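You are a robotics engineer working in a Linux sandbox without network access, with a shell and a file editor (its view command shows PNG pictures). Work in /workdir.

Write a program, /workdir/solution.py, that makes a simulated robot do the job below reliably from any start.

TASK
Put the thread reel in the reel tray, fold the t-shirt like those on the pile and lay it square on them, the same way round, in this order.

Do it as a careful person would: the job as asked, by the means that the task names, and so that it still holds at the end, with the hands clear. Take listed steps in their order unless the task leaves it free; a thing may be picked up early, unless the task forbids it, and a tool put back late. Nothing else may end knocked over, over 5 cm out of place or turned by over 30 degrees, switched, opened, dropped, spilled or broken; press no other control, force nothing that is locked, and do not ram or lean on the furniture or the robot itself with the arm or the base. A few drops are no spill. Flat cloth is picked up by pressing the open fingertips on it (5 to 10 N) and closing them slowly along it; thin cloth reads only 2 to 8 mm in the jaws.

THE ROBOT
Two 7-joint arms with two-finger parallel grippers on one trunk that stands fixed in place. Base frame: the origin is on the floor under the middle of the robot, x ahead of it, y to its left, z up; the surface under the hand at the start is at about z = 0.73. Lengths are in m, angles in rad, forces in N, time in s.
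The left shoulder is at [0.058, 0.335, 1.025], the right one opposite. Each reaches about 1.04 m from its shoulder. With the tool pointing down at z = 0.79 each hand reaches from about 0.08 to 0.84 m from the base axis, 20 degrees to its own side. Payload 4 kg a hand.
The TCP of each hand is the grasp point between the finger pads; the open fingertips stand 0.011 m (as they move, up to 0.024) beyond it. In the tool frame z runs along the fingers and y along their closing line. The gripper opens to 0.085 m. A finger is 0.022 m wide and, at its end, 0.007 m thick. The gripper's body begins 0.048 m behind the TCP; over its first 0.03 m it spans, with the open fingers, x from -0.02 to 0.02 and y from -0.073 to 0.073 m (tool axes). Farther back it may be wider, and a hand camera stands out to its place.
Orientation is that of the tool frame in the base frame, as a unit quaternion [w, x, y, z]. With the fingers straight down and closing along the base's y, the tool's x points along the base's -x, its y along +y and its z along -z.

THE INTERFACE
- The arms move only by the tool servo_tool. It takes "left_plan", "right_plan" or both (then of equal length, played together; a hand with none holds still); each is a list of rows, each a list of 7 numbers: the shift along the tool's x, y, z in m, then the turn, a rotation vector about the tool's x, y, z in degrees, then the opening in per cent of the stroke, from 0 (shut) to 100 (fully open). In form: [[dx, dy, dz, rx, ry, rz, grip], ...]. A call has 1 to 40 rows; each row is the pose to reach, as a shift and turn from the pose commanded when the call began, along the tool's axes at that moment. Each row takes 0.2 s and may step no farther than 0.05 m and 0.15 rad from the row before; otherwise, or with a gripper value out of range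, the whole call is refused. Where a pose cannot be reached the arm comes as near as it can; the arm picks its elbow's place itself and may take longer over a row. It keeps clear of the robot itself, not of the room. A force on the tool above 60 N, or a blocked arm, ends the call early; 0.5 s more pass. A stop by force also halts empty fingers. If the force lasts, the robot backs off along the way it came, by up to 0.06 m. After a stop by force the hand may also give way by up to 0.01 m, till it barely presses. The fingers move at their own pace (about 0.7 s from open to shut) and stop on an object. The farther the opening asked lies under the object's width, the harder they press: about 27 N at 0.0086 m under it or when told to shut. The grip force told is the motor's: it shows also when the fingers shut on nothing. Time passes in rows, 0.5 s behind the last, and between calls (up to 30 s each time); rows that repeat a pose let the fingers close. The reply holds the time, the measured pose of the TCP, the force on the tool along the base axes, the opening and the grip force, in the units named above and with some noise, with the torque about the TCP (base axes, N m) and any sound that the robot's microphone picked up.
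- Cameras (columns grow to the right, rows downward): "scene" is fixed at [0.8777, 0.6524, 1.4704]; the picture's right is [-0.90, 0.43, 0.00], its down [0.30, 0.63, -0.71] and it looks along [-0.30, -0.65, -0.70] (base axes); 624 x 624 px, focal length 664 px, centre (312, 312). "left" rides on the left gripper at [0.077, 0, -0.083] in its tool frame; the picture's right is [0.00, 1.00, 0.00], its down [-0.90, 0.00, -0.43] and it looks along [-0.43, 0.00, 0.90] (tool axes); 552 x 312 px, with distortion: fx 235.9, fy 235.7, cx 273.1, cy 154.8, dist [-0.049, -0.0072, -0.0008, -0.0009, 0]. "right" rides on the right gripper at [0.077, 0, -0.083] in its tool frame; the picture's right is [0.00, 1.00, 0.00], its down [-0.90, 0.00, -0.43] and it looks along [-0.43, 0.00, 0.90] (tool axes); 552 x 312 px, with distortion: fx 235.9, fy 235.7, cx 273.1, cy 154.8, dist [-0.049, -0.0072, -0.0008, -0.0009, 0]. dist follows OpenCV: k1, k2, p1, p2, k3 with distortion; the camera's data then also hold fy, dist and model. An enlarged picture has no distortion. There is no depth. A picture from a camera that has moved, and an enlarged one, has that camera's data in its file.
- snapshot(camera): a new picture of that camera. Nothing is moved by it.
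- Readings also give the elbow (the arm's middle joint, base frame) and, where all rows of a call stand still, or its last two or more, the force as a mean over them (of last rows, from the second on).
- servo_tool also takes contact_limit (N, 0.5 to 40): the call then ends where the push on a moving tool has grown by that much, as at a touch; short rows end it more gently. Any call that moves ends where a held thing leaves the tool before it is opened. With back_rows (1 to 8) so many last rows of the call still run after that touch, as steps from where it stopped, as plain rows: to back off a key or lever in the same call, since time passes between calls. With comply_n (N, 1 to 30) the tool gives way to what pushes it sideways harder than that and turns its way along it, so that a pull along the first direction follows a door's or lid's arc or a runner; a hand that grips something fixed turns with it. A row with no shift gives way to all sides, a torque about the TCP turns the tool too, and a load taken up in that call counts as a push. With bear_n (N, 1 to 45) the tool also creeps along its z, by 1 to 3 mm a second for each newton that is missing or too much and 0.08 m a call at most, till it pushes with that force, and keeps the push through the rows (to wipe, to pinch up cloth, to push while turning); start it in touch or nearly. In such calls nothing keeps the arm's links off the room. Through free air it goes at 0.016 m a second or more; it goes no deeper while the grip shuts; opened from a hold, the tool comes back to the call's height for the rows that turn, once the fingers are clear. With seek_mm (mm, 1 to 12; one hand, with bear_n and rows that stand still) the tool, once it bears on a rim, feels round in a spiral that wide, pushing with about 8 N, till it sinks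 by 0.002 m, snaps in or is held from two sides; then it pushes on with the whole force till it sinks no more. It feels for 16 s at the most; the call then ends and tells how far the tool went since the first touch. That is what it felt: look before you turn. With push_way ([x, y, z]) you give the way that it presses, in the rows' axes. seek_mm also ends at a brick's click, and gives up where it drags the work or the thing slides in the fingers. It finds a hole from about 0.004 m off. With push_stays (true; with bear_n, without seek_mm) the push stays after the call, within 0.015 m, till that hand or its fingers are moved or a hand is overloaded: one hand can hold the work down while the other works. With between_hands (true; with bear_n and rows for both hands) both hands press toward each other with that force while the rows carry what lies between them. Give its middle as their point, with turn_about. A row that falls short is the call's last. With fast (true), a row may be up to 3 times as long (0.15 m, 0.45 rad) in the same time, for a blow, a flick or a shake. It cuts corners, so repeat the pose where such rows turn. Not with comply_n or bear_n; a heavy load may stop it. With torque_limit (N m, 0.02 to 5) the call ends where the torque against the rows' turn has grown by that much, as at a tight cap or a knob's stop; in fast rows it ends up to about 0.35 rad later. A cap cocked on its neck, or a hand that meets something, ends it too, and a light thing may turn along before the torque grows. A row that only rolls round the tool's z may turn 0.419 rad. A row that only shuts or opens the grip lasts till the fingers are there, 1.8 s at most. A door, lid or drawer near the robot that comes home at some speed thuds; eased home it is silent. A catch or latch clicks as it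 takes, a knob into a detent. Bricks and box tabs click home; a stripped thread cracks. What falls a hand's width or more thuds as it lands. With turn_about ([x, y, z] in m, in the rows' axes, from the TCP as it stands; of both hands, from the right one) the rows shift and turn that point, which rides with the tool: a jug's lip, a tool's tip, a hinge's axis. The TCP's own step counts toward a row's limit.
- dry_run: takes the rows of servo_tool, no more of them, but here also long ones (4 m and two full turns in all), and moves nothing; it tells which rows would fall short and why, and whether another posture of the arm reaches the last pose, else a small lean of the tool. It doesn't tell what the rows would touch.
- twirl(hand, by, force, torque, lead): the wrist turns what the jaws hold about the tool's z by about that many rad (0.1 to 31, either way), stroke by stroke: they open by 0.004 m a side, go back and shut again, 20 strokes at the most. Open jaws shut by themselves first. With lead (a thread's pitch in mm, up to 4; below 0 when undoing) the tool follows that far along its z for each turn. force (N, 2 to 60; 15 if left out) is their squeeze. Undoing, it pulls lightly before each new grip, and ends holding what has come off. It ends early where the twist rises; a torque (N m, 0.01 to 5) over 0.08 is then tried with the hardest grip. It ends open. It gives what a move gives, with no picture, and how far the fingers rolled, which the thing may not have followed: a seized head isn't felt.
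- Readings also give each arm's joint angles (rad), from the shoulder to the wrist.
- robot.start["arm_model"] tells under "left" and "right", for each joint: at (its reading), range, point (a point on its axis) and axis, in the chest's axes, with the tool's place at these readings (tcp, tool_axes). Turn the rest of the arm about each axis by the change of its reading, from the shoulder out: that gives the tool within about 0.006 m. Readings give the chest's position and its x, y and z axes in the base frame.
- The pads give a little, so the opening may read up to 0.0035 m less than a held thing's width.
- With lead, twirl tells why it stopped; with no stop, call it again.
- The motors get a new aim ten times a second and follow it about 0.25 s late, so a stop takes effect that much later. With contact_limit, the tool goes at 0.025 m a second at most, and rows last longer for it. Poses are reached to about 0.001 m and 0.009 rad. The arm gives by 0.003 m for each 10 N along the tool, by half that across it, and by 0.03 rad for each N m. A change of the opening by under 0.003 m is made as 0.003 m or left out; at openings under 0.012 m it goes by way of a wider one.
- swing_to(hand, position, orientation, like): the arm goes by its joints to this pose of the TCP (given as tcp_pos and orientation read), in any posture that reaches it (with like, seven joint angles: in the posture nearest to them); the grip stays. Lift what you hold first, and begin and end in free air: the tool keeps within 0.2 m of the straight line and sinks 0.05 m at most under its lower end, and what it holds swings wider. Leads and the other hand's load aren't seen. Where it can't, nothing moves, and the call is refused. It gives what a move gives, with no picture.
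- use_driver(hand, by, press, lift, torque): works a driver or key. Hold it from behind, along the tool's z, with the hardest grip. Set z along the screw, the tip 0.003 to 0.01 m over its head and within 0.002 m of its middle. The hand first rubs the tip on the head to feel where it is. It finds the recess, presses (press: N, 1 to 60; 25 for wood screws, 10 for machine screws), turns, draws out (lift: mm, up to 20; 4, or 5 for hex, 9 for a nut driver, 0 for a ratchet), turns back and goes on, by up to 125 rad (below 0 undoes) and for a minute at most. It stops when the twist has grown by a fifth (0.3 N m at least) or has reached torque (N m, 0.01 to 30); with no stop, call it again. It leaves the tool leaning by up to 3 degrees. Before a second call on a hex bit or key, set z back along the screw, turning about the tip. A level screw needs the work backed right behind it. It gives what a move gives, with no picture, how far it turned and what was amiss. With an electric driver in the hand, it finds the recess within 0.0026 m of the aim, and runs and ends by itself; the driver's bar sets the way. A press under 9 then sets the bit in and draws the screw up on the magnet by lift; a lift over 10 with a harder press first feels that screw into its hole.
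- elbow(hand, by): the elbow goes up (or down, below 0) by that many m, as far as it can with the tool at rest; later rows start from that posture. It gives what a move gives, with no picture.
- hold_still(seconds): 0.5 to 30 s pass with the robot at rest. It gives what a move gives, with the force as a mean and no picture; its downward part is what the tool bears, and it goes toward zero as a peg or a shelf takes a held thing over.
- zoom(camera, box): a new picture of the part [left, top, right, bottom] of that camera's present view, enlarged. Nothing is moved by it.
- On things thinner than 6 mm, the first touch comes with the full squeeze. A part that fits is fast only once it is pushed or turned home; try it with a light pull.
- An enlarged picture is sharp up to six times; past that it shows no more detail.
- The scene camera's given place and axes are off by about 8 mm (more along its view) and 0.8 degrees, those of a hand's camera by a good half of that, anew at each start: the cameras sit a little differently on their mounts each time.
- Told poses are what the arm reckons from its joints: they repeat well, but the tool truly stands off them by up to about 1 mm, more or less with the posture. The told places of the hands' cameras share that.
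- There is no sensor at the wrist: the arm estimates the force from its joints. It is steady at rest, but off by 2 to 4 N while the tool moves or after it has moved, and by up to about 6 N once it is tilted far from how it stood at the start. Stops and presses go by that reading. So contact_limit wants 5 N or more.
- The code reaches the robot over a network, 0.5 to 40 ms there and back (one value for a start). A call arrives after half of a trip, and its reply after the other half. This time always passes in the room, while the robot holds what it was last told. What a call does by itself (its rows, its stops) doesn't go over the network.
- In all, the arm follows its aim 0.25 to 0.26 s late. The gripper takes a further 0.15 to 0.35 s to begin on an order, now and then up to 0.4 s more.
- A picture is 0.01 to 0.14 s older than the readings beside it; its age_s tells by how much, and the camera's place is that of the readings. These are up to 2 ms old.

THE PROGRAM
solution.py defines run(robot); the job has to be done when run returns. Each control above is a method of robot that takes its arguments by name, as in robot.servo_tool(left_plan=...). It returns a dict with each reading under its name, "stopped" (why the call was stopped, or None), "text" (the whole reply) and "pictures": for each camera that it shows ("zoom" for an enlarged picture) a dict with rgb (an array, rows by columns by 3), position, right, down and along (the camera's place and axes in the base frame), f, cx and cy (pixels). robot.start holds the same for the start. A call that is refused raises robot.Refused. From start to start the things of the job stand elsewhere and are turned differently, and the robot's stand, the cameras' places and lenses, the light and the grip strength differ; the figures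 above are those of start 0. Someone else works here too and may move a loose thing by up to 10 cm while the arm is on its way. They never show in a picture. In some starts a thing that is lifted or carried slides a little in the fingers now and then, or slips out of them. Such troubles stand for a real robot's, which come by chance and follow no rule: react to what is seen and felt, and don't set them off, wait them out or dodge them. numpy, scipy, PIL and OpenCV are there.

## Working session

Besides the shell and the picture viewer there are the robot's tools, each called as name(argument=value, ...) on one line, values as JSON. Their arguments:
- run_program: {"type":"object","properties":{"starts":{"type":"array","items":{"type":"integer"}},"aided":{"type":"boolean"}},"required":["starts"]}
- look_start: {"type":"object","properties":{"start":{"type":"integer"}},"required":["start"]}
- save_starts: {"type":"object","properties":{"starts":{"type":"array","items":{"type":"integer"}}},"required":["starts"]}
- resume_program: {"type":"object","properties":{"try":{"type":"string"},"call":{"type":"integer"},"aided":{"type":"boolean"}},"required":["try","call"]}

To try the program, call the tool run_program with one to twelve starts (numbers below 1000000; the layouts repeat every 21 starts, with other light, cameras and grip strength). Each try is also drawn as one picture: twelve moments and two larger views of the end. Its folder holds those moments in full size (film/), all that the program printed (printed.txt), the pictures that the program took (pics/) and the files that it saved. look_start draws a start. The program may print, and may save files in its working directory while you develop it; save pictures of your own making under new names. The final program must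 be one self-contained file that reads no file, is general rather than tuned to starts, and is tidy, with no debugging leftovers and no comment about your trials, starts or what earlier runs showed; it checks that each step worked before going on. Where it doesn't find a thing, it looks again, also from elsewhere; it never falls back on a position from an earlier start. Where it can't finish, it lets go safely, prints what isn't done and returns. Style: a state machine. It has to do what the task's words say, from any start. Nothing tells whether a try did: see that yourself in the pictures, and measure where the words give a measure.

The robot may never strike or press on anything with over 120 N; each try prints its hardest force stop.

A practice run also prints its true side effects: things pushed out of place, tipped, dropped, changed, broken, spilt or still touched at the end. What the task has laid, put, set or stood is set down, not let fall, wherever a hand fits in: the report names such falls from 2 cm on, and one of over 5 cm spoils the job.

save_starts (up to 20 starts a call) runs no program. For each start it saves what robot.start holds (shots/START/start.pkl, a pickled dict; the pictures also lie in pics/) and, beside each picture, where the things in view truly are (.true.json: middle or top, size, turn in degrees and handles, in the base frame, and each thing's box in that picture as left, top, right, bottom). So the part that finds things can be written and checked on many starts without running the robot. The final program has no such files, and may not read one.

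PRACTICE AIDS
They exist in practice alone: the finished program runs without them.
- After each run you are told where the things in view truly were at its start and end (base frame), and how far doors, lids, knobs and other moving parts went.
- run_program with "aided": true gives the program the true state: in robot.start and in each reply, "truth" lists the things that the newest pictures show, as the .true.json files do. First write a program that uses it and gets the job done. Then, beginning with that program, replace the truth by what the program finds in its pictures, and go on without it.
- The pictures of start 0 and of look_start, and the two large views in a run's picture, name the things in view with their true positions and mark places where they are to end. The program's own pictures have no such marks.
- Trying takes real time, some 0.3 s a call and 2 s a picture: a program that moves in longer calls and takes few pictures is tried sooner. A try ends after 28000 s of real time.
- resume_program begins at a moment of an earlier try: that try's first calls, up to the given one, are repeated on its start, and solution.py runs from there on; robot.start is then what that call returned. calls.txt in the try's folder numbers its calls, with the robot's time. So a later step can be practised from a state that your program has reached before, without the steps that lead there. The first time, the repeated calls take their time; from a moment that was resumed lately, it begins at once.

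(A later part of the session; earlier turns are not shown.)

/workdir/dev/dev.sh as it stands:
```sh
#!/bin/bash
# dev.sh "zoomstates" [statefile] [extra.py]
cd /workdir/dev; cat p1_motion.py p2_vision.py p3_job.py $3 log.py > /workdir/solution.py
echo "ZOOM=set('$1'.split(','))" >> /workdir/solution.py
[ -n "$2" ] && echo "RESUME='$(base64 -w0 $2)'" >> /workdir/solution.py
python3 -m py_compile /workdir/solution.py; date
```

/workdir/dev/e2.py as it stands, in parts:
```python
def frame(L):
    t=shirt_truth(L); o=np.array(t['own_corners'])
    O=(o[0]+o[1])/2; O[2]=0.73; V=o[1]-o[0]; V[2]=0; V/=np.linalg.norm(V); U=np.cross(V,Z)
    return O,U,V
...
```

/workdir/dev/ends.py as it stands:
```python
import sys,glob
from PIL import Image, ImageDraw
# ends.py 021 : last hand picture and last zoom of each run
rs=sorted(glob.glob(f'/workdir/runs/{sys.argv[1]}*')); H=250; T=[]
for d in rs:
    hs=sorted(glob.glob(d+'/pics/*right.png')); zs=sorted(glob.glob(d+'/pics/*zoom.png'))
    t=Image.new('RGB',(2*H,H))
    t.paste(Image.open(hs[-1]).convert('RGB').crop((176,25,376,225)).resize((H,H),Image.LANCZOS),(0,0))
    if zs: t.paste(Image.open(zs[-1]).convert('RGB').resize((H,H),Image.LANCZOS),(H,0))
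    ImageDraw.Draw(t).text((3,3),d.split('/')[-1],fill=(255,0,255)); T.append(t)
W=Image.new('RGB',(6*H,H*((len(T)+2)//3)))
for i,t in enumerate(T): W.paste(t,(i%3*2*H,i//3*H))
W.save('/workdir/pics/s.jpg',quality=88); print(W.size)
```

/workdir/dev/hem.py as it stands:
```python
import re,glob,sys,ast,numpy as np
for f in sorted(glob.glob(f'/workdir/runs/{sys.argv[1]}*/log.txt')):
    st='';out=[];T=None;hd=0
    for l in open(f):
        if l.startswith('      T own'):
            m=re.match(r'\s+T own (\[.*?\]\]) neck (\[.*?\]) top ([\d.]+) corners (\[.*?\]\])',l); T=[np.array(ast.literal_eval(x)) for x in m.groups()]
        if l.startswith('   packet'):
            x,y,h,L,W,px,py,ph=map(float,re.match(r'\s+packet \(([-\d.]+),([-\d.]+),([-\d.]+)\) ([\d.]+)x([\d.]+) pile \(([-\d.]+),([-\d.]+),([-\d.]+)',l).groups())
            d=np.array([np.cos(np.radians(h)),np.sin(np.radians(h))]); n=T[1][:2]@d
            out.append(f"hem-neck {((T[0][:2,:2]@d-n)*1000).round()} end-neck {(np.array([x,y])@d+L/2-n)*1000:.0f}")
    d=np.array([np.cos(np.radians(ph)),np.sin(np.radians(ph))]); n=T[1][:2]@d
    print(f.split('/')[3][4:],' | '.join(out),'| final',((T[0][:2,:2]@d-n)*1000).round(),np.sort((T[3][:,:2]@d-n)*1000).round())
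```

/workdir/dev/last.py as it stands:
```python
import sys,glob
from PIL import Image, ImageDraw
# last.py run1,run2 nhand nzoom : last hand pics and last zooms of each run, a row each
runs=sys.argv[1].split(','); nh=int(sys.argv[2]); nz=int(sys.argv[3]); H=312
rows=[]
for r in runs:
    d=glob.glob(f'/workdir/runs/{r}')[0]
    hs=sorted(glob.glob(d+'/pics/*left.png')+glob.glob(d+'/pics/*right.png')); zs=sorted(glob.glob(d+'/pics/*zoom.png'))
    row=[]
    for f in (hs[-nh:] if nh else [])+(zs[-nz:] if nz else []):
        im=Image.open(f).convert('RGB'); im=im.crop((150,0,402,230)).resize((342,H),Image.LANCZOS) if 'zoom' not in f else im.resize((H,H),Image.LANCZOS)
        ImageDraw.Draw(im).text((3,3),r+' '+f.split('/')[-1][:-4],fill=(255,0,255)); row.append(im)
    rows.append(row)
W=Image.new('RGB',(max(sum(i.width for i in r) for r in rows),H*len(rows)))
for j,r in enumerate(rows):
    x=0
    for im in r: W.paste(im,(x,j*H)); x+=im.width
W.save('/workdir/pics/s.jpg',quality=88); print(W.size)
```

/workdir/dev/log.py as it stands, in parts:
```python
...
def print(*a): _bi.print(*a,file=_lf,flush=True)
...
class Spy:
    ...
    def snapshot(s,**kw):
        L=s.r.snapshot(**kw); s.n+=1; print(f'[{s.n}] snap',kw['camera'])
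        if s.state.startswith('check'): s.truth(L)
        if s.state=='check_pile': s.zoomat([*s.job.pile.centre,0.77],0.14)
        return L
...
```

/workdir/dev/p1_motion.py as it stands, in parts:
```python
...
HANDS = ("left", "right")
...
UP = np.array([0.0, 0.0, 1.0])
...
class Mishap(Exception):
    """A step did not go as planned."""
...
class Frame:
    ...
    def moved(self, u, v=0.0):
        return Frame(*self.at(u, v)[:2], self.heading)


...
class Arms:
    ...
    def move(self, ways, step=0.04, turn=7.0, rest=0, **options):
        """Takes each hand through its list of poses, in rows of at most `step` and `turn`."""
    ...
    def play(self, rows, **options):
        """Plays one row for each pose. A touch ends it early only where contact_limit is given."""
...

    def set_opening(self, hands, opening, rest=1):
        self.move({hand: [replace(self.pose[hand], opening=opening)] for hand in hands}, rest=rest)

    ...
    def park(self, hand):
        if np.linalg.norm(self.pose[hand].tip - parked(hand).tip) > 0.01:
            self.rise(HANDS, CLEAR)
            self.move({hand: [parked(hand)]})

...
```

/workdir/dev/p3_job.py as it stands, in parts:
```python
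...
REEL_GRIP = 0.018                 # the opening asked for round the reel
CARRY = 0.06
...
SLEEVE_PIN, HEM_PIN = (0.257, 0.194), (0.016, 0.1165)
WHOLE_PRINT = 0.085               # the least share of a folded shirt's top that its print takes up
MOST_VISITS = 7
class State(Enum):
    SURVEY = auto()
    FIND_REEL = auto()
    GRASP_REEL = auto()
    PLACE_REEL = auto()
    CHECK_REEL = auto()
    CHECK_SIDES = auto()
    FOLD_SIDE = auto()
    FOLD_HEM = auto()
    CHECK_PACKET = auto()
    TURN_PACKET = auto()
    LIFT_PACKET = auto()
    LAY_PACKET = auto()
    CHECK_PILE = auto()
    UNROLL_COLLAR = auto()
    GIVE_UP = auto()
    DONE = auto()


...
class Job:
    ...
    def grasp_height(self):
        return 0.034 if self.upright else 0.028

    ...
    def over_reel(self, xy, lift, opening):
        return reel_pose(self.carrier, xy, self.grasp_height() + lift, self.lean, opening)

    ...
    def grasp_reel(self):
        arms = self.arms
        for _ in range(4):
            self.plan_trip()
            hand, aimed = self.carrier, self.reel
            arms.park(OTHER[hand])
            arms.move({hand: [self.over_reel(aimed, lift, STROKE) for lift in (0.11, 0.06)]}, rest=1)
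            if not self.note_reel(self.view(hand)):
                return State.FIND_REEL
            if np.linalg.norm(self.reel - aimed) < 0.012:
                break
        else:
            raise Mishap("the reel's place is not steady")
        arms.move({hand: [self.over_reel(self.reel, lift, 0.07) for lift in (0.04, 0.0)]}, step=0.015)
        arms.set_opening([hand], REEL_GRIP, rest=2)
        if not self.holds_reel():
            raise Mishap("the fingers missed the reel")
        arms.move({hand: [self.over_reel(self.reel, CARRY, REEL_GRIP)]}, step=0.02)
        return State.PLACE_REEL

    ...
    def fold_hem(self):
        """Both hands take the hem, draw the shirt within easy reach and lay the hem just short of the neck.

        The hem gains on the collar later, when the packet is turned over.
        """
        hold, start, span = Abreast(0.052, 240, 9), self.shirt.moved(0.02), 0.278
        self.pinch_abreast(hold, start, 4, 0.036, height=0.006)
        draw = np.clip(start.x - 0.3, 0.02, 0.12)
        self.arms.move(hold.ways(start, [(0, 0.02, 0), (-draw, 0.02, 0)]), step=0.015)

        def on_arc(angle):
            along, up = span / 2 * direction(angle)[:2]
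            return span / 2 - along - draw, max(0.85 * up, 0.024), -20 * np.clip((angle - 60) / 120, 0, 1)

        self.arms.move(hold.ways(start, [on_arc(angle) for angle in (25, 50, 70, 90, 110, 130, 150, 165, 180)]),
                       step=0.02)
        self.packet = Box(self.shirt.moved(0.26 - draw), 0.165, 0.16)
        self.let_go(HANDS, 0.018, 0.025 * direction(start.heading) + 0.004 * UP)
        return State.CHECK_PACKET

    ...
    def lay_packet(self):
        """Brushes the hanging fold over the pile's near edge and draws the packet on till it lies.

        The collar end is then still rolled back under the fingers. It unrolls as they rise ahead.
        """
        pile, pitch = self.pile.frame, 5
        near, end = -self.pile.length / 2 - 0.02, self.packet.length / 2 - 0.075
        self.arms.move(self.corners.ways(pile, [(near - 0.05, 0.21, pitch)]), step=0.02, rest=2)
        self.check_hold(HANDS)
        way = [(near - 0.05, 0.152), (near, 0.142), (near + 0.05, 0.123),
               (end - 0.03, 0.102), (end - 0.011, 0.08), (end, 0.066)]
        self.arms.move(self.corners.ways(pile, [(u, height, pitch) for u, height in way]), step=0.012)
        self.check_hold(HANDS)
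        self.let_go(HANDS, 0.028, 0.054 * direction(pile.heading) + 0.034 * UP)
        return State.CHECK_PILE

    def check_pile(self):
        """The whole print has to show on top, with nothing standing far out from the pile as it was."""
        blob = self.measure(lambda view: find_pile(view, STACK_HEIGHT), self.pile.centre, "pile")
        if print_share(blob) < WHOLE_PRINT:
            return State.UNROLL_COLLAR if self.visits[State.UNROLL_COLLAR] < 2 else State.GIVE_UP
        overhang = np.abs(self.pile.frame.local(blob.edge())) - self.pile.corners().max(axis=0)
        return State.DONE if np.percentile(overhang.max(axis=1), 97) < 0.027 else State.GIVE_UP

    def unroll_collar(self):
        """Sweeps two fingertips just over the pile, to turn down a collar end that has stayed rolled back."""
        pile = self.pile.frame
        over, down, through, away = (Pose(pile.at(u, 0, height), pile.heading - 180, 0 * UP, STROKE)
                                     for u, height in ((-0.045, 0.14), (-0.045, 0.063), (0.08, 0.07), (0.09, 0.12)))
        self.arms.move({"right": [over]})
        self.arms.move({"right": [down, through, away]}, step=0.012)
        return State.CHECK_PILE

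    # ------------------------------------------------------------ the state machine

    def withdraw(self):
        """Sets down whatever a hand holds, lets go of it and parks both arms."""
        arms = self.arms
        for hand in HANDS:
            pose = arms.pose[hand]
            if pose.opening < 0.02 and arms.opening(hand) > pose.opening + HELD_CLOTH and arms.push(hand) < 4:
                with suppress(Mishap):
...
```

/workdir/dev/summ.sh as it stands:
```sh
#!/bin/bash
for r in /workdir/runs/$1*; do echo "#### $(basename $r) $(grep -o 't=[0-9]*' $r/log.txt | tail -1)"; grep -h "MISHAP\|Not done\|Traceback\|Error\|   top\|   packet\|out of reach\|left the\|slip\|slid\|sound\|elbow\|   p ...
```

run_program(starts=[100003,205009,310012,415018,520019,625025,730031,835008], aided=true)

```text
start 100003: the program ran to its end; ended at 177 s after 75 calls; force stops 0; side effects: none; picture: runs/028_start100003/film.png
truly, at the start (base frame, m): thread reel middle [0.593, 0.219, 0.751], turned -170.0 degrees; reel tray top [0.762, -0.257, 0.734], turned -81.0 degrees; yellow t-shirt middle [0.56, 0.018, 0.732], its own corners (two of the hem, then the upper outer ends) [[0.372, -0.11, 0.732], [0.383, 0.159, 0.735], [0.655, 0.223, 0.733], [0.639, -0.194, 0.733]], the middle of its top edge [0.72, 0.012, 0.732], 100% lying open; folded yellow t-shirt middle [0.491, -0.312, 0.76], turned -98.0 degrees; folded yellow t-shirt middle [0.486, -0.327, 0.74], turned -100.0 degrees; reel tray middle [0.762, -0.257, 0.741], turned -81.0 degrees
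truly, at the end (base frame, m): thread reel middle [0.761, -0.257, 0.755], turned 151.0 degrees; reel tray top [0.762, -0.257, 0.734], turned -81.0 degrees; yellow t-shirt middle [0.474, -0.308, 0.781], its own corners (two of the hem, then the upper outer ends) [[0.554, -0.296, 0.782], [0.543, -0.334, 0.779], [0.5, -0.28, 0.779], [0.484, -0.342, 0.784]], the middle of its top edge [0.554, -0.329, 0.781], 28% lying open; folded yellow t-shirt middle [0.491, -0.312, 0.76], turned -98.0 degrees; folded yellow t-shirt middle [0.486, -0.327, 0.74], turned -100.0 degrees; reel tray middle [0.762, -0.257, 0.741], turned -81.0 degrees

start 205009: the program ran to its end; ended at 185 s after 81 calls; force stops 0; side effects: none; picture: runs/028_start205009/film.png
truly, at the start (base frame, m): thread reel middle [0.655, 0.389, 0.751], turned 171.0 degrees; reel tray top [0.763, -0.219, 0.734], turned -106.0 degrees; yellow t-shirt middle [0.628, 0.162, 0.732], its own corners (two of the hem, then the upper outer ends) [[0.447, 0.025, 0.732], [0.444, 0.295, 0.735], [0.713, 0.372, 0.733], [0.718, -0.046, 0.733]], the middle of its top edge [0.788, 0.164, 0.732], 100% lying open; folded yellow t-shirt middle [0.568, -0.185, 0.76], turned -78.0 degrees; folded yellow t-shirt middle [0.568, -0.188, 0.74], turned -81.0 degrees
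truly, at the end (base frame, m): thread reel middle [0.761, -0.219, 0.755], turned 128.0 degrees; reel tray top [0.763, -0.219, 0.734], turned -106.0 degrees; yellow t-shirt middle [0.565, -0.186, 0.781], its own corners (two of the hem, then the upper outer ends) [[0.65, -0.153, 0.782], [0.645, -0.193, 0.779], [0.581, -0.15, 0.78], [0.579, -0.212, 0.781]], the middle of its top edge [0.641, -0.177, 0.776], 29% lying open; folded yellow t-shirt middle [0.568, -0.185, 0.76], turned -78.0 degrees; folded yellow t-shirt middle [0.568, -0.188, 0.74], turned -81.0 degrees; reel tray middle [0.763, -0.219, 0.741], turned -106.0 degrees

start 310012: the program ran to its end; ended at 183 s after 75 calls; force stops 0; side effects: none; picture: runs/028_start310012/film.png
truly, at the start (base frame, m): thread reel middle [0.555, 0.255, 0.751], turned -90.0 degrees; reel tray top [0.736, -0.347, 0.734], turned -69.0 degrees; yellow t-shirt middle [0.62, -0.037, 0.732], its own corners (two of the hem, then the upper outer ends) [[0.437, -0.171, 0.732], [0.438, 0.098, 0.735], [0.708, 0.172, 0.733], [0.707, -0.246, 0.733]], the middle of its top edge [0.78, -0.037, 0.732], 100% lying open; folded yellow t-shirt middle [0.476, -0.368, 0.76], turned -90.0 degrees; folded yellow t-shirt middle [0.473, -0.378, 0.74], turned -92.0 degrees; reel tray middle [0.736, -0.347, 0.741], turned -69.0 degrees
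truly, at the end (base frame, m): thread reel middle [0.737, -0.348, 0.755], turned -141.0 degrees; reel tray top [0.736, -0.347, 0.734], turned -69.0 degrees; yellow t-shirt middle [0.465, -0.362, 0.781], its own corners (two of the hem, then the upper outer ends) [[0.552, -0.343, 0.781], [0.538, -0.384, 0.779], [0.494, -0.33, 0.779], [0.473, -0.398, 0.785]], the middle of its top edge [0.548, -0.374, 0.778], 27% lying open; folded yellow t-shirt middle [0.476, -0.368, 0.76], turned -90.0 degrees; folded yellow t-shirt middle [0.473, -0.378, 0.74], turned -92.0 degrees; reel tray middle [0.736, -0.347, 0.741], turned -69.0 degrees

start 415018: the program ran to its end; ended at 176 s after 75 calls; force stops 0; side effects: none; picture: runs/028_start415018/film.png
truly, at the start (base frame, m): thread reel middle [0.609, 0.32, 0.751], turned 113.0 degrees; reel tray top [0.774, -0.274, 0.734], turned -118.0 degrees; yellow t-shirt middle [0.593, 0.079, 0.732], its own corners (two of the hem, then the upper outer ends) [[0.406, -0.049, 0.732], [0.416, 0.22, 0.735], [0.688, 0.284, 0.733], [0.673, -0.133, 0.733]], the middle of its top edge [0.753, 0.073, 0.732], 100% lying open; folded yellow t-shirt middle [0.535, -0.286, 0.76], turned -91.0 degrees; folded yellow t-shirt middle [0.532, -0.297, 0.74], turned -94.0 degrees; reel tray middle [0.774, -0.274, 0.741], turned -118.0 degrees
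truly, at the end (base frame, m): thread reel middle [0.773, -0.274, 0.755], turned 67.0 degrees; reel tray top [0.774, -0.274, 0.734], turned -118.0 degrees; yellow t-shirt middle [0.522, -0.28, 0.781], its own corners (two of the hem, then the upper outer ends) [[0.608, -0.264, 0.78], [0.591, -0.308, 0.779], [0.549, -0.247, 0.78], [0.536, -0.315, 0.784]], the middle of its top edge [0.608, -0.295, 0.777], 28% lying open; folded yellow t-shirt middle [0.535, -0.286, 0.76], turned -91.0 degrees; folded yellow t-shirt middle [0.532, -0.297, 0.74], turned -94.0 degrees; reel tray middle [0.774, -0.274, 0.741], turned -118.0 degrees

start 520019: the program ran to its end; ended at 193 s after 82 calls; force stops 0; side effects: none; picture: runs/028_start520019/film.png
truly, at the start (base frame, m): thread reel middle [0.578, 0.318, 0.751], turned 144.0 degrees; reel tray top [0.751, -0.178, 0.734], turned -95.0 degrees; yellow t-shirt middle [0.566, 0.04, 0.732], its own corners (two of the hem, then the upper outer ends) [[0.383, -0.095, 0.732], [0.384, 0.174, 0.735], [0.654, 0.249, 0.733], [0.653, -0.169, 0.733]], the middle of its top edge [0.726, 0.04, 0.732], 100% lying open; folded yellow t-shirt middle [0.504, -0.273, 0.76], turned -93.0 degrees; folded yellow t-shirt middle [0.5, -0.285, 0.74], turned -95.0 degrees; reel tray middle [0.751, -0.178, 0.741], turned -95.0 degrees
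truly, at the end (base frame, m): thread reel middle [0.75, -0.178, 0.755], turned 102.0 degrees; reel tray top [0.751, -0.179, 0.734], turned -95.0 degrees; yellow t-shirt middle [0.492, -0.266, 0.781], its own corners (two of the hem, then the upper outer ends) [[0.578, -0.253, 0.781], [0.567, -0.305, 0.78], [0.523, -0.239, 0.779], [0.498, -0.306, 0.784]], the middle of its top edge [0.576, -0.279, 0.778], 27% lying open; folded yellow t-shirt middle [0.504, -0.273, 0.76], turned -93.0 degrees; folded yellow t-shirt middle [0.5, -0.285, 0.74], turned -95.0 degrees; reel tray middle [0.751, -0.179, 0.741], turned -95.0 degrees

start 625025: the program ran to its end; ended at 171 s after 75 calls; force stops 0; side effects: none; picture: runs/028_start625025/film.png
truly, at the start (base frame, m): thread reel middle [0.719, 0.209, 0.751], turned -9.0 degrees; reel tray top [0.732, -0.276, 0.734], turned -101.0 degrees; yellow t-shirt middle [0.567, 0.022, 0.732], its own corners (two of the hem, then the upper outer ends) [[0.39, -0.119, 0.732], [0.38, 0.15, 0.735], [0.647, 0.234, 0.733], [0.662, -0.184, 0.733]], the middle of its top edge [0.727, 0.028, 0.732], 100% lying open; folded yellow t-shirt middle [0.495, -0.325, 0.76], turned -85.0 degrees; folded yellow t-shirt middle [0.495, -0.331, 0.74], turned -88.0 degrees; reel tray middle [0.732, -0.276, 0.741], turned -101.0 degrees
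truly, at the end (base frame, m): thread reel middle [0.725, -0.276, 0.755], turned -46.0 degrees; reel tray top [0.732, -0.276, 0.734], turned -101.0 degrees; yellow t-shirt middle [0.489, -0.32, 0.781], its own corners (two of the hem, then the upper outer ends) [[0.572, -0.298, 0.782], [0.572, -0.346, 0.781], [0.513, -0.285, 0.78], [0.498, -0.355, 0.783]], the middle of its top edge [0.571, -0.325, 0.777], 27% lying open; folded yellow t-shirt middle [0.495, -0.325, 0.76], turned -85.0 degrees; folded yellow t-shirt middle [0.495, -0.331, 0.74], turned -88.0 degrees; reel tray middle [0.732, -0.276, 0.741], turned -101.0 degrees

start 730031: the program ran to its end; ended at 174 s after 75 calls; force stops 0; side effects: none; picture: runs/028_start730031/film.png
truly, at the start (base frame, m): thread reel middle [0.497, 0.279, 0.751], turned -117.0 degrees; reel tray top [0.768, -0.257, 0.734], turned -114.0 degrees; yellow t-shirt middle [0.5, 0.008, 0.732], its own corners (two of the hem, then the upper outer ends) [[0.318, -0.128, 0.732], [0.317, 0.141, 0.735], [0.586, 0.218, 0.733], [0.589, -0.2, 0.733]], the middle of its top edge [0.66, 0.009, 0.732], 100% lying open; folded yellow t-shirt middle [0.51, -0.329, 0.76], turned -94.0 degrees; folded yellow t-shirt middle [0.506, -0.341, 0.74], turned -97.0 degrees
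truly, at the end (base frame, m): thread reel middle [0.768, -0.257, 0.755], turned -164.0 degrees; reel tray top [0.768, -0.257, 0.734], turned -114.0 degrees; yellow t-shirt middle [0.491, -0.32, 0.781], its own corners (two of the hem, then the upper outer ends) [[0.571, -0.31, 0.781], [0.566, -0.351, 0.78], [0.519, -0.289, 0.78], [0.495, -0.354, 0.784]], the middle of its top edge [0.572, -0.344, 0.78], 27% lying open; folded yellow t-shirt middle [0.51, -0.329, 0.76], turned -94.0 degrees; folded yellow t-shirt middle [0.506, -0.341, 0.74], turned -97.0 degrees; reel tray middle [0.768, -0.257, 0.741], turned -114.0 degrees

start 835008: the program ran to its end; ended at 182 s after 76 calls; force stops 0; side effects: none; picture: runs/028_start835008/film.png
truly, at the start (base frame, m): thread reel middle [0.659, 0.362, 0.751], turned 4.0 degrees; reel tray top [0.745, -0.174, 0.734], turned -66.0 degrees; yellow t-shirt middle [0.513, 0.117, 0.732], its own corners (two of the hem, then the upper outer ends) [[0.331, -0.019, 0.732], [0.33, 0.25, 0.735], [0.599, 0.326, 0.733], [0.601, -0.092, 0.733]], the middle of its top edge [0.673, 0.118, 0.732], 100% lying open; folded yellow t-shirt middle [0.489, -0.228, 0.76], turned -77.0 degrees; folded yellow t-shirt middle [0.489, -0.231, 0.74], turned -80.0 degrees; reel tray middle [0.745, -0.174, 0.741], turned -66.0 degrees
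truly, at the end (base frame, m): thread reel middle [0.745, -0.175, 0.755], turned -35.0 degrees; reel tray top [0.745, -0.174, 0.734], turned -66.0 degrees; yellow t-shirt middle [0.467, -0.232, 0.781], its own corners (two of the hem, then the upper outer ends) [[0.543, -0.193, 0.781], [0.537, -0.235, 0.779], [0.487, -0.193, 0.78], [0.487, -0.261, 0.784]], the middle of its top edge [0.552, -0.219, 0.778], 28% lying open; folded yellow t-shirt middle [0.489, -0.228, 0.76], turned -77.0 degrees; folded yellow t-shirt middle [0.489, -0.231, 0.74], turned -80.0 degrees; reel tray middle [0.745, -0.174, 0.741], turned -66.0 degrees
```

```bash
cd /workdir/dev; ./summ.sh 028 | sed 's/survey graspR placeR checkR cs fs cs fs cs fold_hem cp turn_packet cp lift_packet lay_packet check_pile/NORMAL/;s/ pile (.*//;s/pile est.*//;s/extent.*over/over/' | grep -v "packet (.*,-\?[0-9]\?[0-9].[0-9])\|states: NORMAL"; python3 hem.py 028 | sed 's/hem-neck[^|]*|//'; python3 ends.py 028
```

```text
#### 028_start100003 t=177
   packet (0.553,-0.002,-183.2) 0.170x0.159
   print 0.105 [-0.062  0.019 -0.028  0.027]
   top [-0.006  0.001] -1.8 0.162x0.163 over 0.009
   swings 0 pinches  2.5 2.9 2.5 3.6 5.8 4.7 8.3 7.6
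   JUDGE corners(89,81) [[-93, -71], [52, -80], [65, 71], [-88, 82]] mid [-16.   0.] neck [65. -8.] top 0.801 
#### 028_start205009 t=185
   packet (0.552,0.044,-182.3) 0.164x0.159
   print 0.073 [-0.055  0.015 -0.028  0.026]
   top [ 0.007 -0.001] -4.5 0.168x0.160 over 0.015
   print 0.100 [-0.054  0.027 -0.028  0.027]
   swings 0 pinches  2.3 2.3 2.0 2.0 3.9 3.1 5.5 6.2
   JUDGE corners(89,81) [[-79, -74], [78, -75], [97, 60], [-66, 84]] mid [ 7. -1.] neck [73. -7.] top 0.8 
#### 028_start310012 t=183
   packet (0.551,-0.004,-181.3) 0.171x0.154
   print 0.105 [-0.055  0.026 -0.023  0.032]
   top [-0.001  0.004] -5.7 0.160x0.158 over 0.013
   swings 0 pinches  2.9 2.4 2.4 2.4 3.5 3.5 7.9 7.9
   JUDGE corners(89,81) [[-91, -62], [55, -75], [81, 71], [-73, 88]] mid [-7.  5.] neck [72. -6.] top 0.803 
#### 028_start415018 t=176
   packet (0.554,-0.004,-181.3) 0.172x0.156
   print 0.103 [-0.054  0.026 -0.023  0.032]
   top [-0.002  0.005] -4.6 0.163x0.160 over 0.013
   swings 0 pinches  2.4 2.4 2.4 2.4 3.6 3.6 8.0 7.1
   JUDGE corners(89,81) [[-94, -60], [54, -76], [78, 69], [-75, 92]] mid [-9.  6.] neck [73. -8.] top 0.801 
#### 028_start520019 t=193
   packet (0.552,-0.000,-184.1) 0.173x0.156
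   print 0.105 [-0.055  0.025 -0.016  0.039]
   top [-0.001  0.006] -5.0 0.163x0.160 over 0.014
   swings 0 pinches  2.4 2.9 2.4 2.4 3.5 4.8 6.8 7.7
   JUDGE corners(89,81) [[-93, -55], [60, -71], [79, 64], [-77, 89]] mid [-8.  7.] neck [72. -2.] top 0.801 
#### 028_start625025 t=171
   packet (0.551,-0.001,-182.5) 0.170x0.155
   print 0.110 [-0.052  0.028 -0.022  0.032]
   top [0.004 0.003] -5.6 0.160x0.158 over 0.014
   swings 0 pinches  2.4 1.9 1.9 1.6 3.2 3.6 6.5 6.7
   JUDGE corners(89,81) [[-87, -62], [76, -65], [89, 65], [-67, 90]] mid [3. 7.] neck [76. -7.] top 0.8 
#### 028_start730031 t=174
   packet (0.553,-0.005,-182.6) 0.170x0.157
   print 0.103 [-0.064  0.016 -0.024  0.032]
   top [-0.007  0.005] -5.0 0.164x0.161 over 0.015
   swings 0 pinches  1.6 2.4 2.4 2.0 3.2 3.6 6.8 6.8
   JUDGE corners(89,81) [[-96, -66], [47, -79], [67, 69], [-84, 94]] mid [-16.   5.] neck [ 63. -11.] top 0.805 
#### 028_start835008 t=182
   packet (0.551,0.004,-181.6) 0.171x0.155
   print 0.104 [-0.064  0.017 -0.029  0.026]
   top [-0.009 -0.001] 0.0 0.166x0.158 over 0.013
   swings 0 pinches  2.2 2.2 2.2 3.3 3.7 4.1 7.0 7.8
   JUDGE corners(89,81) [[-99, -72], [57, -66], [62, 67], [-90, 77]] mid [-18.   2.] neck [63. -5.] top 0.802 
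start100003  hem-neck [-22. -24.] end-neck -1 | final [ -5. -10.] [-157. -153.  -13.   -0.]
start205009  hem-neck [ -7. -14.] end-neck -1 | final [13.  1.] [-149. -143.    8.   20.]
start310012  hem-neck [-13. -25.] end-neck -1 | final [  4. -10.] [-163. -145.  -17.    9.]
start415018  hem-neck [-17. -28.] end-neck -1 | final [ -2. -16.] [-165. -152.  -16.    1.]
start520019  hem-neck [-20. -22.] end-neck -1 | final [ 0. -7.] [-164. -151.  -11.    5.]
start625025  hem-neck [-16. -19.] end-neck -0 | final [ 3. -1.] [-162. -144.    0.   13.]
start730031  hem-neck [-22. -19.] end-neck -1 | final [-4. -5.] [-157. -149.  -15.    3.]
start835008  hem-neck [-17. -30.] end-neck 1 | final [ -4. -18.] [-160. -156.   -5.   -4.]
(1500, 750)
```

View /workdir/pics/s.jpg

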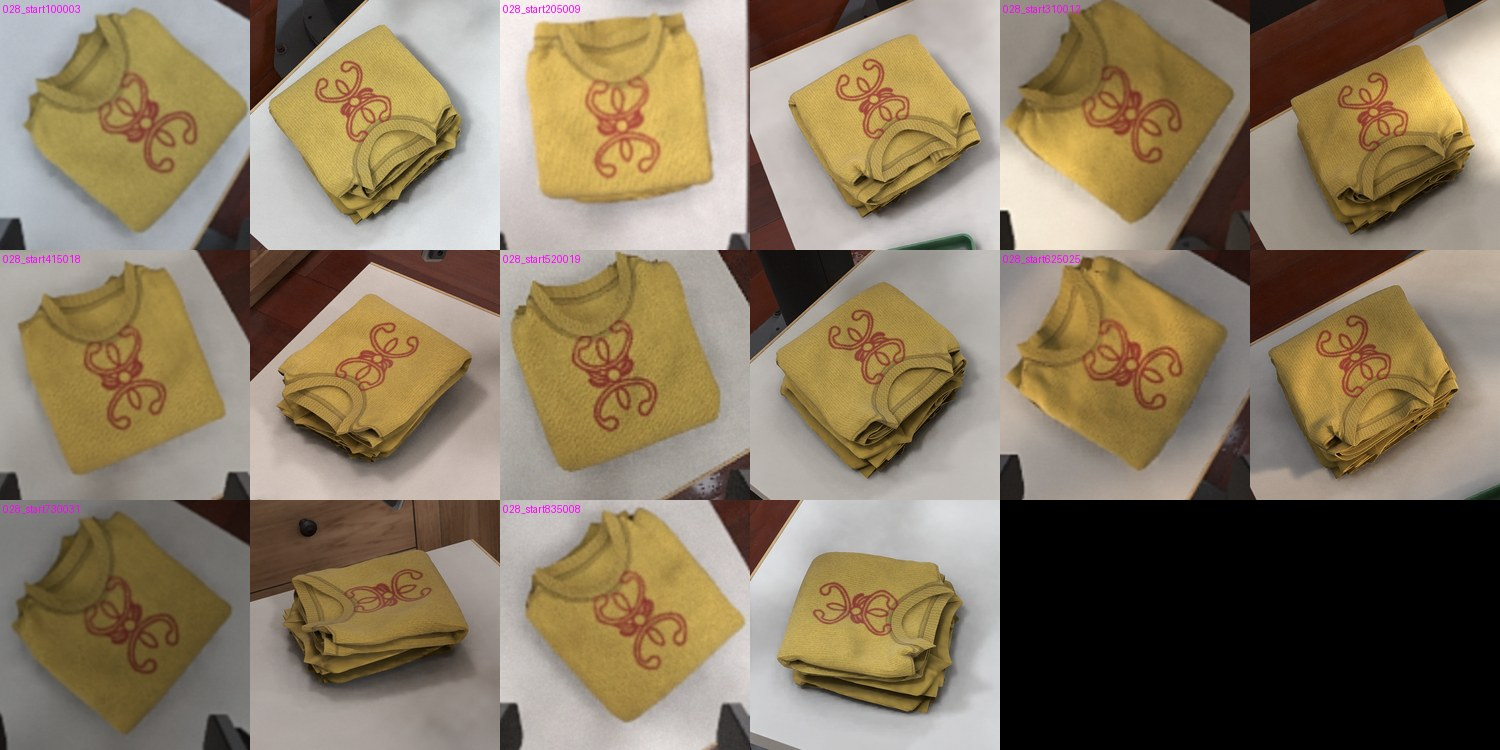

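```bash
cd /workdir/dev && grep JUDGE ../runs/028_start205009/log.txt | head -1 | cut -c1-120; sed -n '/== grasp_reel/,/== check_sides/p' ../runs/028_start520019/log.txt | grep -v '^      T' | cut -c1-110 | head -30;  python3 last.py 028_start205009 2 2
```

```text
   JUDGE corners(89,81) [[-79, -74], [78, -75], [97, 60], [-66, 84]] mid [ 7. -1.] neck [  3. -14.] top 0.832 pile est [
== grasp_reel after call 3
[4] t=8 n6  | l [0.419 0.389 0.95 ] e1/0 F1 o85.1 q-0.5,0.2,-0.4,1.9,0.1,1.1,0.1 E1.43
[5] t=13 n18  | r [0.584 0.33  0.804] e1/0 F-1 o85.1 q0.8,1.1,-0.2,1.0,0.4,0.4,-0.3 E1.22
[6] snap right
[7] t=14 n1  | r [0.584 0.33  0.839] e1/0 F1 o85.1 q0.8,1.0,-0.3,1.0,0.4,0.5,-0.3 E1.24
[8] t=19 n19  | r [ 0.42  -0.389  0.95 ] e1/0 F0 o85.1 q-0.4,0.2,-0.3,1.9,0.1,1.1,0.1 E1.43
[9] t=22 n9  | l [0.591 0.387 0.805] e1/0 F1 o85.1 q0.0,0.6,0.2,2.2,0.3,-0.4,-0.3 E1.37
[10] snap left
[11] t=23 n5  | l [0.587 0.41  0.805] e1/0 F-0 o85.1 q-0.0,0.6,0.2,2.3,0.3,-0.4,-0.3 E1.37
[12] snap left
[13] t=25 n5  | l [0.588 0.411 0.745] e0/0 F1 o70.4 q0.0,0.8,0.2,2.3,0.2,-0.6,-0.3 E1.32
[14] t=27 n3  | l [0.587 0.411 0.745] e1/0 F1 o31.7 q0.0,0.8,0.2,2.3,0.2,-0.6,-0.3 E1.32
[15] t=28 n3  | l [0.587 0.411 0.805] e1/0 F-1 o31.7 q-0.0,0.6,0.2,2.3,0.3,-0.4,-0.3 E1.37
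   reel [0.573 0.409] True tray [ 0.751 -0.177] left 38.0 None
== place_reel after call 15
[16] t=32 n19  | l [ 0.666 -0.115  0.805] e0/0 F2 o31.7 q0.6,0.9,-0.0,1.5,0.2,0.1,-0.2 E1.29
[17] snap left
[18] t=34 n5  | l [ 0.76  -0.187  0.777] e3/0 F1 o31.7 q0.6,1.2,-0.1,0.9,0.2,0.4,-0.1 E1.19
[19] t=36 n8 contact_limit stopped in row 8 (left hand): the force on the tool changed by as much as was asked
[20] t=38 n3  | l [ 0.758 -0.186  0.748] e1/0 F-1 o52.4 q0.6,1.2,-0.1,0.9,0.2,0.4,-0.1 E1.17
[21] t=39 n3  | l [ 0.759 -0.186  0.84 ] e1/0 F2 o52.4 q0.6,1.1,-0.1,0.9,0.2,0.5,-0.1 E1.22
== check_reel after call 21
[22] t=44 n17  | l [0.423 0.389 0.954] e5/0 F1 o83.2 q-0.2,0.2,-0.0,1.8,0.0,1.1,0.1 E1.44
[23] t=46 n10  | r [ 0.674 -0.177  0.93 ] e1/0 F1 o85.1 q0.2,0.6,-0.2,1.5,0.4,0.7,-0.6 E1.38
[24] snap right
   reel [ 0.753 -0.178] True tray [ 0.753 -0.178] left 38.0 None
== check_sides after call 24
(1308, 312)
```

View /workdir/pics/s.jpg

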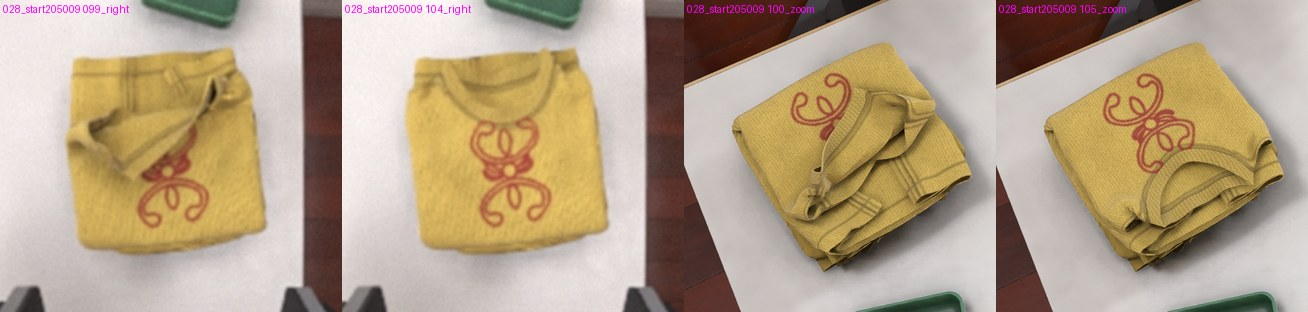

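```bash
cd /workdir/dev && python3 - <<'E'
p=open('p3_job.py').read()
p=p.replace("self.shirt.moved(0.02), 0.278\n","self.shirt.moved(0.02), 0.282\n")
p=p.replace("self.packet.length / 2 - 0.075\n","self.packet.length / 2 - 0.07\n")
p=p.replace("        pile, pitch = self.pile.frame, 5\n","        pile, pitch = replace(self.pile.frame, heading=self.pile.frame.heading + LAY_TRIM), 5\n")
p=p.replace("WHOLE_PRINT = 0.085  ","LAY_TRIM = 3.5                    # the packet settles turned this much to the right of the hands' way\nWHOLE_PRINT = 0.088  ")
p=p.replace("UNROLL_COLLAR","SMOOTH_TOP").replace("unroll_collar","smooth_top")
p=p.replace("""    CHECK_PILE = auto()
    SMOOTH_TOP = auto()
""","""    SMOOTH_TOP = auto()
    CHECK_PILE = auto()
""")
a=p.index("    def check_pile(self):"); b=p.index("    def smooth_top(self):"); c=p.index("    # ------------------------------------------------------------ the state machine")
p=p[:a]+p[b:c]+p[a:b]+p[c:]
p=p.replace("0.034 * UP)\n        return State.CHECK_PILE","0.034 * UP)\n        return State.SMOOTH_TOP")
p=p.replace("to turn down a collar end that has stayed rolled back.","to turn down whatever has stayed rolled back.")
p=p.replace('''        self.arms.move({"right": [over]})''','''        self.arms.park("left")
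        self.arms.move({"right": [over]})''')
p=p.replace("self.visits[State.SMOOTH_TOP] < 2","self.visits[State.SMOOTH_TOP] < 3")
p=p.replace("return 0.034 if self.upright else 0.028","return 0.034 if self.upright else 0.03")
p=p.replace('''        arms = self.arms
        for hand in HANDS:
            pose = arms.pose[hand]
            if pose.opening < 0.02''','''        arms = self.arms
        arms.wait()
        for hand in HANDS:
            pose = arms.pose[hand]
            if pose.opening < 0.02''')
open('p3_job.py','w').write(p)
p=open('p1_motion.py').read()
p=p.replace('''    def set_opening(self''','''    def wait(self):
        """Lets the arms and the fingers come to rest."""
        self.reading = self.robot.hold_still(seconds=1.0)

    def set_opening(self''')
open('p1_motion.py','w').write(p)
p=open('summ.sh').read()
open('summ.sh','w').write(p)
E
cat > x4.py <<'E'

_pr=Job.place_reel
def place_reel(self):
    if self.visits[State.PLACE_REEL]==1:
        rng=np.random.default_rng(int(self.reel[0]*1e6)); f=rng.uniform(0.05,0.85); h=self.carrier
        a=self.reel+(self.tray-self.reel)*f; d=(self.tray-self.reel)/np.linalg.norm(self.tray-self.reel)
        self.arms.move({h:[self.over_reel(a,CARRY,REEL_GRIP)]},step=0.03)
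        self.arms.play({h:[self.over_reel(a+d*0.015*i,CARRY,0.05) for i in range(1,7)]})
        self.arms.set_opening([h],REEL_GRIP); print('DROPPED at',a)
        raise Mishap('test drop')
    return _pr(self)
Job.place_reel=place_reel
_nr=Job.note_reel
def note_reel(self,view):
    r=_nr(self,view); T=[(t['centre'],t['tilt']) for t in self.robot.lastsnap.get('truth',[]) if t['name']=='thread reel']
    print('   note',r,self.reel,self.upright,T); return r
Job.note_reel=note_reel
Job.fold_side=lambda self: State.DONE
E
sed -i "s/        L=s.r.snapshot(\*\*kw); s.n+=1;/        s.lastsnap=L=s.r.snapshot(**kw); s.n+=1;/" log.py; ./dev.sh "" "" x4.py
```

```text
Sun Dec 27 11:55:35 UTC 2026
```

run_program(starts=[43,46,49,51,55,57], aided=true)

```text
start 43: the program ran to its end; ended at 55 s after 36 calls; force stops 0; side effects: none; picture: runs/029_start43/film.png
truly, at the start (base frame, m): thread reel middle [0.593, 0.219, 0.751], turned -170.0 degrees; reel tray top [0.762, -0.257, 0.734], turned -81.0 degrees; yellow t-shirt middle [0.56, 0.018, 0.732], its own corners (two of the hem, then the upper outer ends) [[0.372, -0.11, 0.732], [0.383, 0.159, 0.735], [0.655, 0.223, 0.733], [0.639, -0.194, 0.733]], the middle of its top edge [0.72, 0.012, 0.732], 100% lying open; folded yellow t-shirt middle [0.491, -0.312, 0.76], turned -98.0 degrees; folded yellow t-shirt middle [0.486, -0.327, 0.74], turned -100.0 degrees
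truly, at the end (base frame, m): thread reel middle [0.759, -0.255, 0.755], turned 151.0 degrees; reel tray top [0.763, -0.257, 0.734], turned -81.0 degrees; yellow t-shirt middle [0.56, 0.018, 0.732], its own corners (two of the hem, then the upper outer ends) [[0.372, -0.11, 0.732], [0.383, 0.159, 0.735], [0.655, 0.223, 0.733], [0.639, -0.195, 0.733]], the middle of its top edge [0.72, 0.012, 0.732], 100% lying open; folded yellow t-shirt middle [0.491, -0.312, 0.76], turned -98.0 degrees

start 46: the program ran to its end; ended at 58 s after 36 calls; force stops 0; side effects: none; picture: runs/029_start46/film.png
truly, at the start (base frame, m): thread reel middle [0.728, 0.343, 0.751], turned -120.0 degrees; reel tray top [0.761, -0.196, 0.734], turned -68.0 degrees; yellow t-shirt middle [0.553, 0.117, 0.732], its own corners (two of the hem, then the upper outer ends) [[0.368, -0.015, 0.732], [0.373, 0.254, 0.735], [0.644, 0.325, 0.733], [0.637, -0.094, 0.733]], the middle of its top edge [0.713, 0.114, 0.732], 100% lying open; folded yellow t-shirt middle [0.49, -0.229, 0.76], turned -90.0 degrees; folded yellow t-shirt middle [0.487, -0.239, 0.74], turned -92.0 degrees; reel tray middle [0.761, -0.196, 0.741], turned -68.0 degrees
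truly, at the end (base frame, m): thread reel middle [0.755, -0.192, 0.75], turned -127.0 degrees; reel tray top [0.761, -0.196, 0.734], turned -68.0 degrees; yellow t-shirt middle [0.553, 0.117, 0.732], its own corners (two of the hem, then the upper outer ends) [[0.368, -0.015, 0.732], [0.373, 0.254, 0.735], [0.644, 0.325, 0.733], [0.637, -0.094, 0.733]], the middle of its top edge [0.713, 0.114, 0.732], 100% lying open

start 49: the program ran to its end; ended at 64 s after 40 calls; force stops 0; side effects: none; picture: runs/029_start49/film.png
truly, at the start (base frame, m): thread reel middle [0.655, 0.389, 0.751], turned 171.0 degrees; reel tray top [0.763, -0.219, 0.734], turned -106.0 degrees; yellow t-shirt middle [0.628, 0.162, 0.732], its own corners (two of the hem, then the upper outer ends) [[0.447, 0.025, 0.732], [0.444, 0.294, 0.735], [0.713, 0.372, 0.733], [0.717, -0.046, 0.733]], the middle of its top edge [0.788, 0.164, 0.732], 100% lying open; folded yellow t-shirt middle [0.568, -0.185, 0.76], turned -78.0 degrees; folded yellow t-shirt middle [0.568, -0.188, 0.74], turned -81.0 degrees; reel tray middle [0.763, -0.219, 0.741], turned -106.0 degrees
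truly, at the end (base frame, m): thread reel middle [0.764, -0.219, 0.755], turned 20.0 degrees; reel tray top [0.763, -0.219, 0.734], turned -106.0 degrees; yellow t-shirt middle [0.628, 0.162, 0.732], its own corners (two of the hem, then the upper outer ends) [[0.447, 0.025, 0.732], [0.444, 0.294, 0.735], [0.713, 0.372, 0.733], [0.717, -0.046, 0.733]], the middle of its top edge [0.788, 0.164, 0.732], 100% lying open

start 51: the program ran to its end; ended at 58 s after 36 calls; force stops 0; side effects: none; picture: runs/029_start51/film.png
truly, at the start (base frame, m): thread reel middle [0.73, 0.382, 0.751], turned -82.0 degrees; reel tray top [0.746, -0.232, 0.734], turned -111.0 degrees; yellow t-shirt middle [0.582, 0.06, 0.732], its own corners (two of the hem, then the upper outer ends) [[0.396, -0.07, 0.732], [0.403, 0.199, 0.735], [0.675, 0.266, 0.733], [0.663, -0.152, 0.733]], the middle of its top edge [0.742, 0.055, 0.732], 100% lying open; folded yellow t-shirt middle [0.508, -0.269, 0.76], turned -105.0 degrees; folded yellow t-shirt middle [0.502, -0.285, 0.74], turned -108.0 degrees
truly, at the end (base frame, m): thread reel middle [0.745, -0.234, 0.75], turned 99.0 degrees; reel tray top [0.746, -0.232, 0.734], turned -111.0 degrees; yellow t-shirt middle [0.582, 0.06, 0.732], its own corners (two of the hem, then the upper outer ends) [[0.396, -0.07, 0.732], [0.403, 0.199, 0.735], [0.675, 0.266, 0.733], [0.663, -0.152, 0.733]], the middle of its top edge [0.742, 0.055, 0.732], 100% lying open; folded yellow t-shirt middle [0.508, -0.269, 0.76], turned -105.0 degrees

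start 55: the program ran to its end; ended at 58 s after 36 calls; force stops 0; side effects: none; picture: runs/029_start55/film.png
truly, at the start (base frame, m): thread reel middle [0.72, 0.295, 0.751], turned -6.0 degrees; reel tray top [0.706, -0.118, 0.734], turned -115.0 degrees; yellow t-shirt middle [0.516, 0.14, 0.732], its own corners (two of the hem, then the upper outer ends) [[0.333, 0.005, 0.732], [0.334, 0.274, 0.735], [0.604, 0.349, 0.733], [0.603, -0.069, 0.733]], the middle of its top edge [0.676, 0.14, 0.732], 100% lying open; folded yellow t-shirt middle [0.448, -0.153, 0.76], turned -90.0 degrees; folded yellow t-shirt middle [0.445, -0.163, 0.74], turned -93.0 degrees; reel tray middle [0.706, -0.118, 0.741], turned -115.0 degrees
truly, at the end (base frame, m): thread reel middle [0.708, -0.118, 0.75], turned -72.0 degrees; reel tray top [0.707, -0.118, 0.734], turned -115.0 degrees; yellow t-shirt middle [0.516, 0.14, 0.732], its own corners (two of the hem, then the upper outer ends) [[0.334, 0.005, 0.732], [0.334, 0.274, 0.735], [0.604, 0.349, 0.733], [0.605, -0.068, 0.733]], the middle of its top edge [0.676, 0.14, 0.732], 100% lying open; folded yellow t-shirt middle [0.448, -0.153, 0.76], turned -90.0 degrees; folded yellow t-shirt middle [0.445, -0.163, 0.74], turned -93.0 degrees

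start 57: the program ran to its end; ended at 65 s after 38 calls; force stops 0; side effects: none; picture: runs/029_start57/film.png
truly, at the start (base frame, m): thread reel middle [0.523, 0.304, 0.751], turned 66.0 degrees; reel tray top [0.725, -0.153, 0.734], turned -96.0 degrees; yellow t-shirt middle [0.566, 0.09, 0.732], its own corners (two of the hem, then the upper outer ends) [[0.383, -0.045, 0.732], [0.384, 0.224, 0.735], [0.654, 0.299, 0.733], [0.653, -0.119, 0.733]], the middle of its top edge [0.726, 0.09, 0.732], 100% lying open; folded yellow t-shirt middle [0.493, -0.236, 0.76], turned -84.0 degrees; folded yellow t-shirt middle [0.493, -0.242, 0.74], turned -87.0 degrees; reel tray middle [0.725, -0.153, 0.741], turned -96.0 degrees
truly, at the end (base frame, m): thread reel middle [0.722, -0.151, 0.755], turned 28.0 degrees; reel tray top [0.725, -0.153, 0.734], turned -96.0 degrees; yellow t-shirt middle [0.566, 0.09, 0.732], its own corners (two of the hem, then the upper outer ends) [[0.383, -0.045, 0.732], [0.384, 0.224, 0.735], [0.654, 0.299, 0.733], [0.653, -0.119, 0.733]], the middle of its top edge [0.726, 0.09, 0.732], 100% lying open; folded yellow t-shirt middle [0.493, -0.236, 0.76], turned -84.0 degrees
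```

```bash
cd /workdir/dev; for r in ../runs/029*; do echo "## $r"; sed -n '/DROPPED/,$p' $r/log.txt | grep "DROP\|note\|MISH\|^==\|Not done\|   shirt" | sed 's/ after call.*//;s/folded.*//' | tr -d '\n' | sed 's/  */ /g' | cut -c1-1100; echo; cat $r/printed.txt | tail -3; done
```

```text
## ../runs/029_start43
DROPPED at [ 0.703 -0.089] MISHAP test drop== find_reel note True [ 0.707 -0.103] True [([0.705, -0.102, 0.752], 4)]== grasp_reel note True [ 0.709 -0.103] True [([0.705, -0.102, 0.752], 4)]== place_reel== check_reel note True [ 0.76 -0.255] True [([0.759, -0.255, 0.755], 0)]== check_sides shirt (0.379,0.024,-2.1) == fold_side

## ../runs/029_start46
DROPPED at [0.73 0.287] MISHAP test drop== find_reel note True [0.76 0.21] False [([0.757, 0.215, 0.746], 90)]== grasp_reel note True [0.755 0.214] False [([0.757, 0.215, 0.746], 90)]== place_reel== check_reel note True [ 0.756 -0.192] False [([0.755, -0.192, 0.75], 90)]== check_sides shirt (0.369,0.121,-0.9) == fold_side

## ../runs/029_start49
DROPPED at [ 0.74 -0.095] MISHAP test drop== find_reel note False [0.657 0.389] True [([0.787, -0.122, 0.751], 180)] note False [0.657 0.389] True [([0.787, -0.122, 0.751], 180)] note True [ 0.788 -0.118] False [([0.787, -0.122, 0.751], 180)]== grasp_reel note True [ 0.786 -0.123] True [([0.787, -0.122, 0.751], 180)]== place_reel== check_reel note True [ 0.764 -0.219] True [([0.764, -0.219, 0.755], 180)]== check_sides shirt (0.445,0.161,0.4) == fold_side

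## ../runs/029_start51
DROPPED at [ 0.739 -0.006] MISHAP test drop== find_reel note True [ 0.796 -0.037] False [([0.797, -0.029, 0.746], 90)]== grasp_reel note True [ 0.798 -0.03 ] False [([0.797, -0.029, 0.746], 90)]== place_reel== check_reel note True [ 0.748 -0.235] False [([0.745, -0.234, 0.75], 90)]== check_sides shirt (0.399,0.063,-1.8) == fold_side

## ../runs/029_start55
DROPPED at [0.714 0.149] MISHAP test drop== find_reel note True [0.667 0.113] False [([0.667, 0.114, 0.748], 87)]== grasp_reel note True [0.668 0.112] False [([0.667, 0.114, 0.748], 87)]== place_reel== check_reel note True [ 0.712 -0.118] False [([0.708, -0.118, 0.75], 90)]== check_sides shirt (0.336,0.141,-0.0) == fold_side

## ../runs/029_start57
DROPPED at [0.613 0.101] MISHAP test drop== find_reel note False [0.524 0.305] True [([0.617, 0.091, 0.755], 0)] note True [0.619 0.089] True [([0.617, 0.091, 0.755], 0)]== grasp_reel note True [0.618 0.092] True [([0.617, 0.091, 0.755], 0)]== place_reel== check_reel note True [ 0.722 -0.151] True [([0.722, -0.151, 0.755], 0)]== check_sides shirt (0.383,0.091,0.1) == fold_side
```

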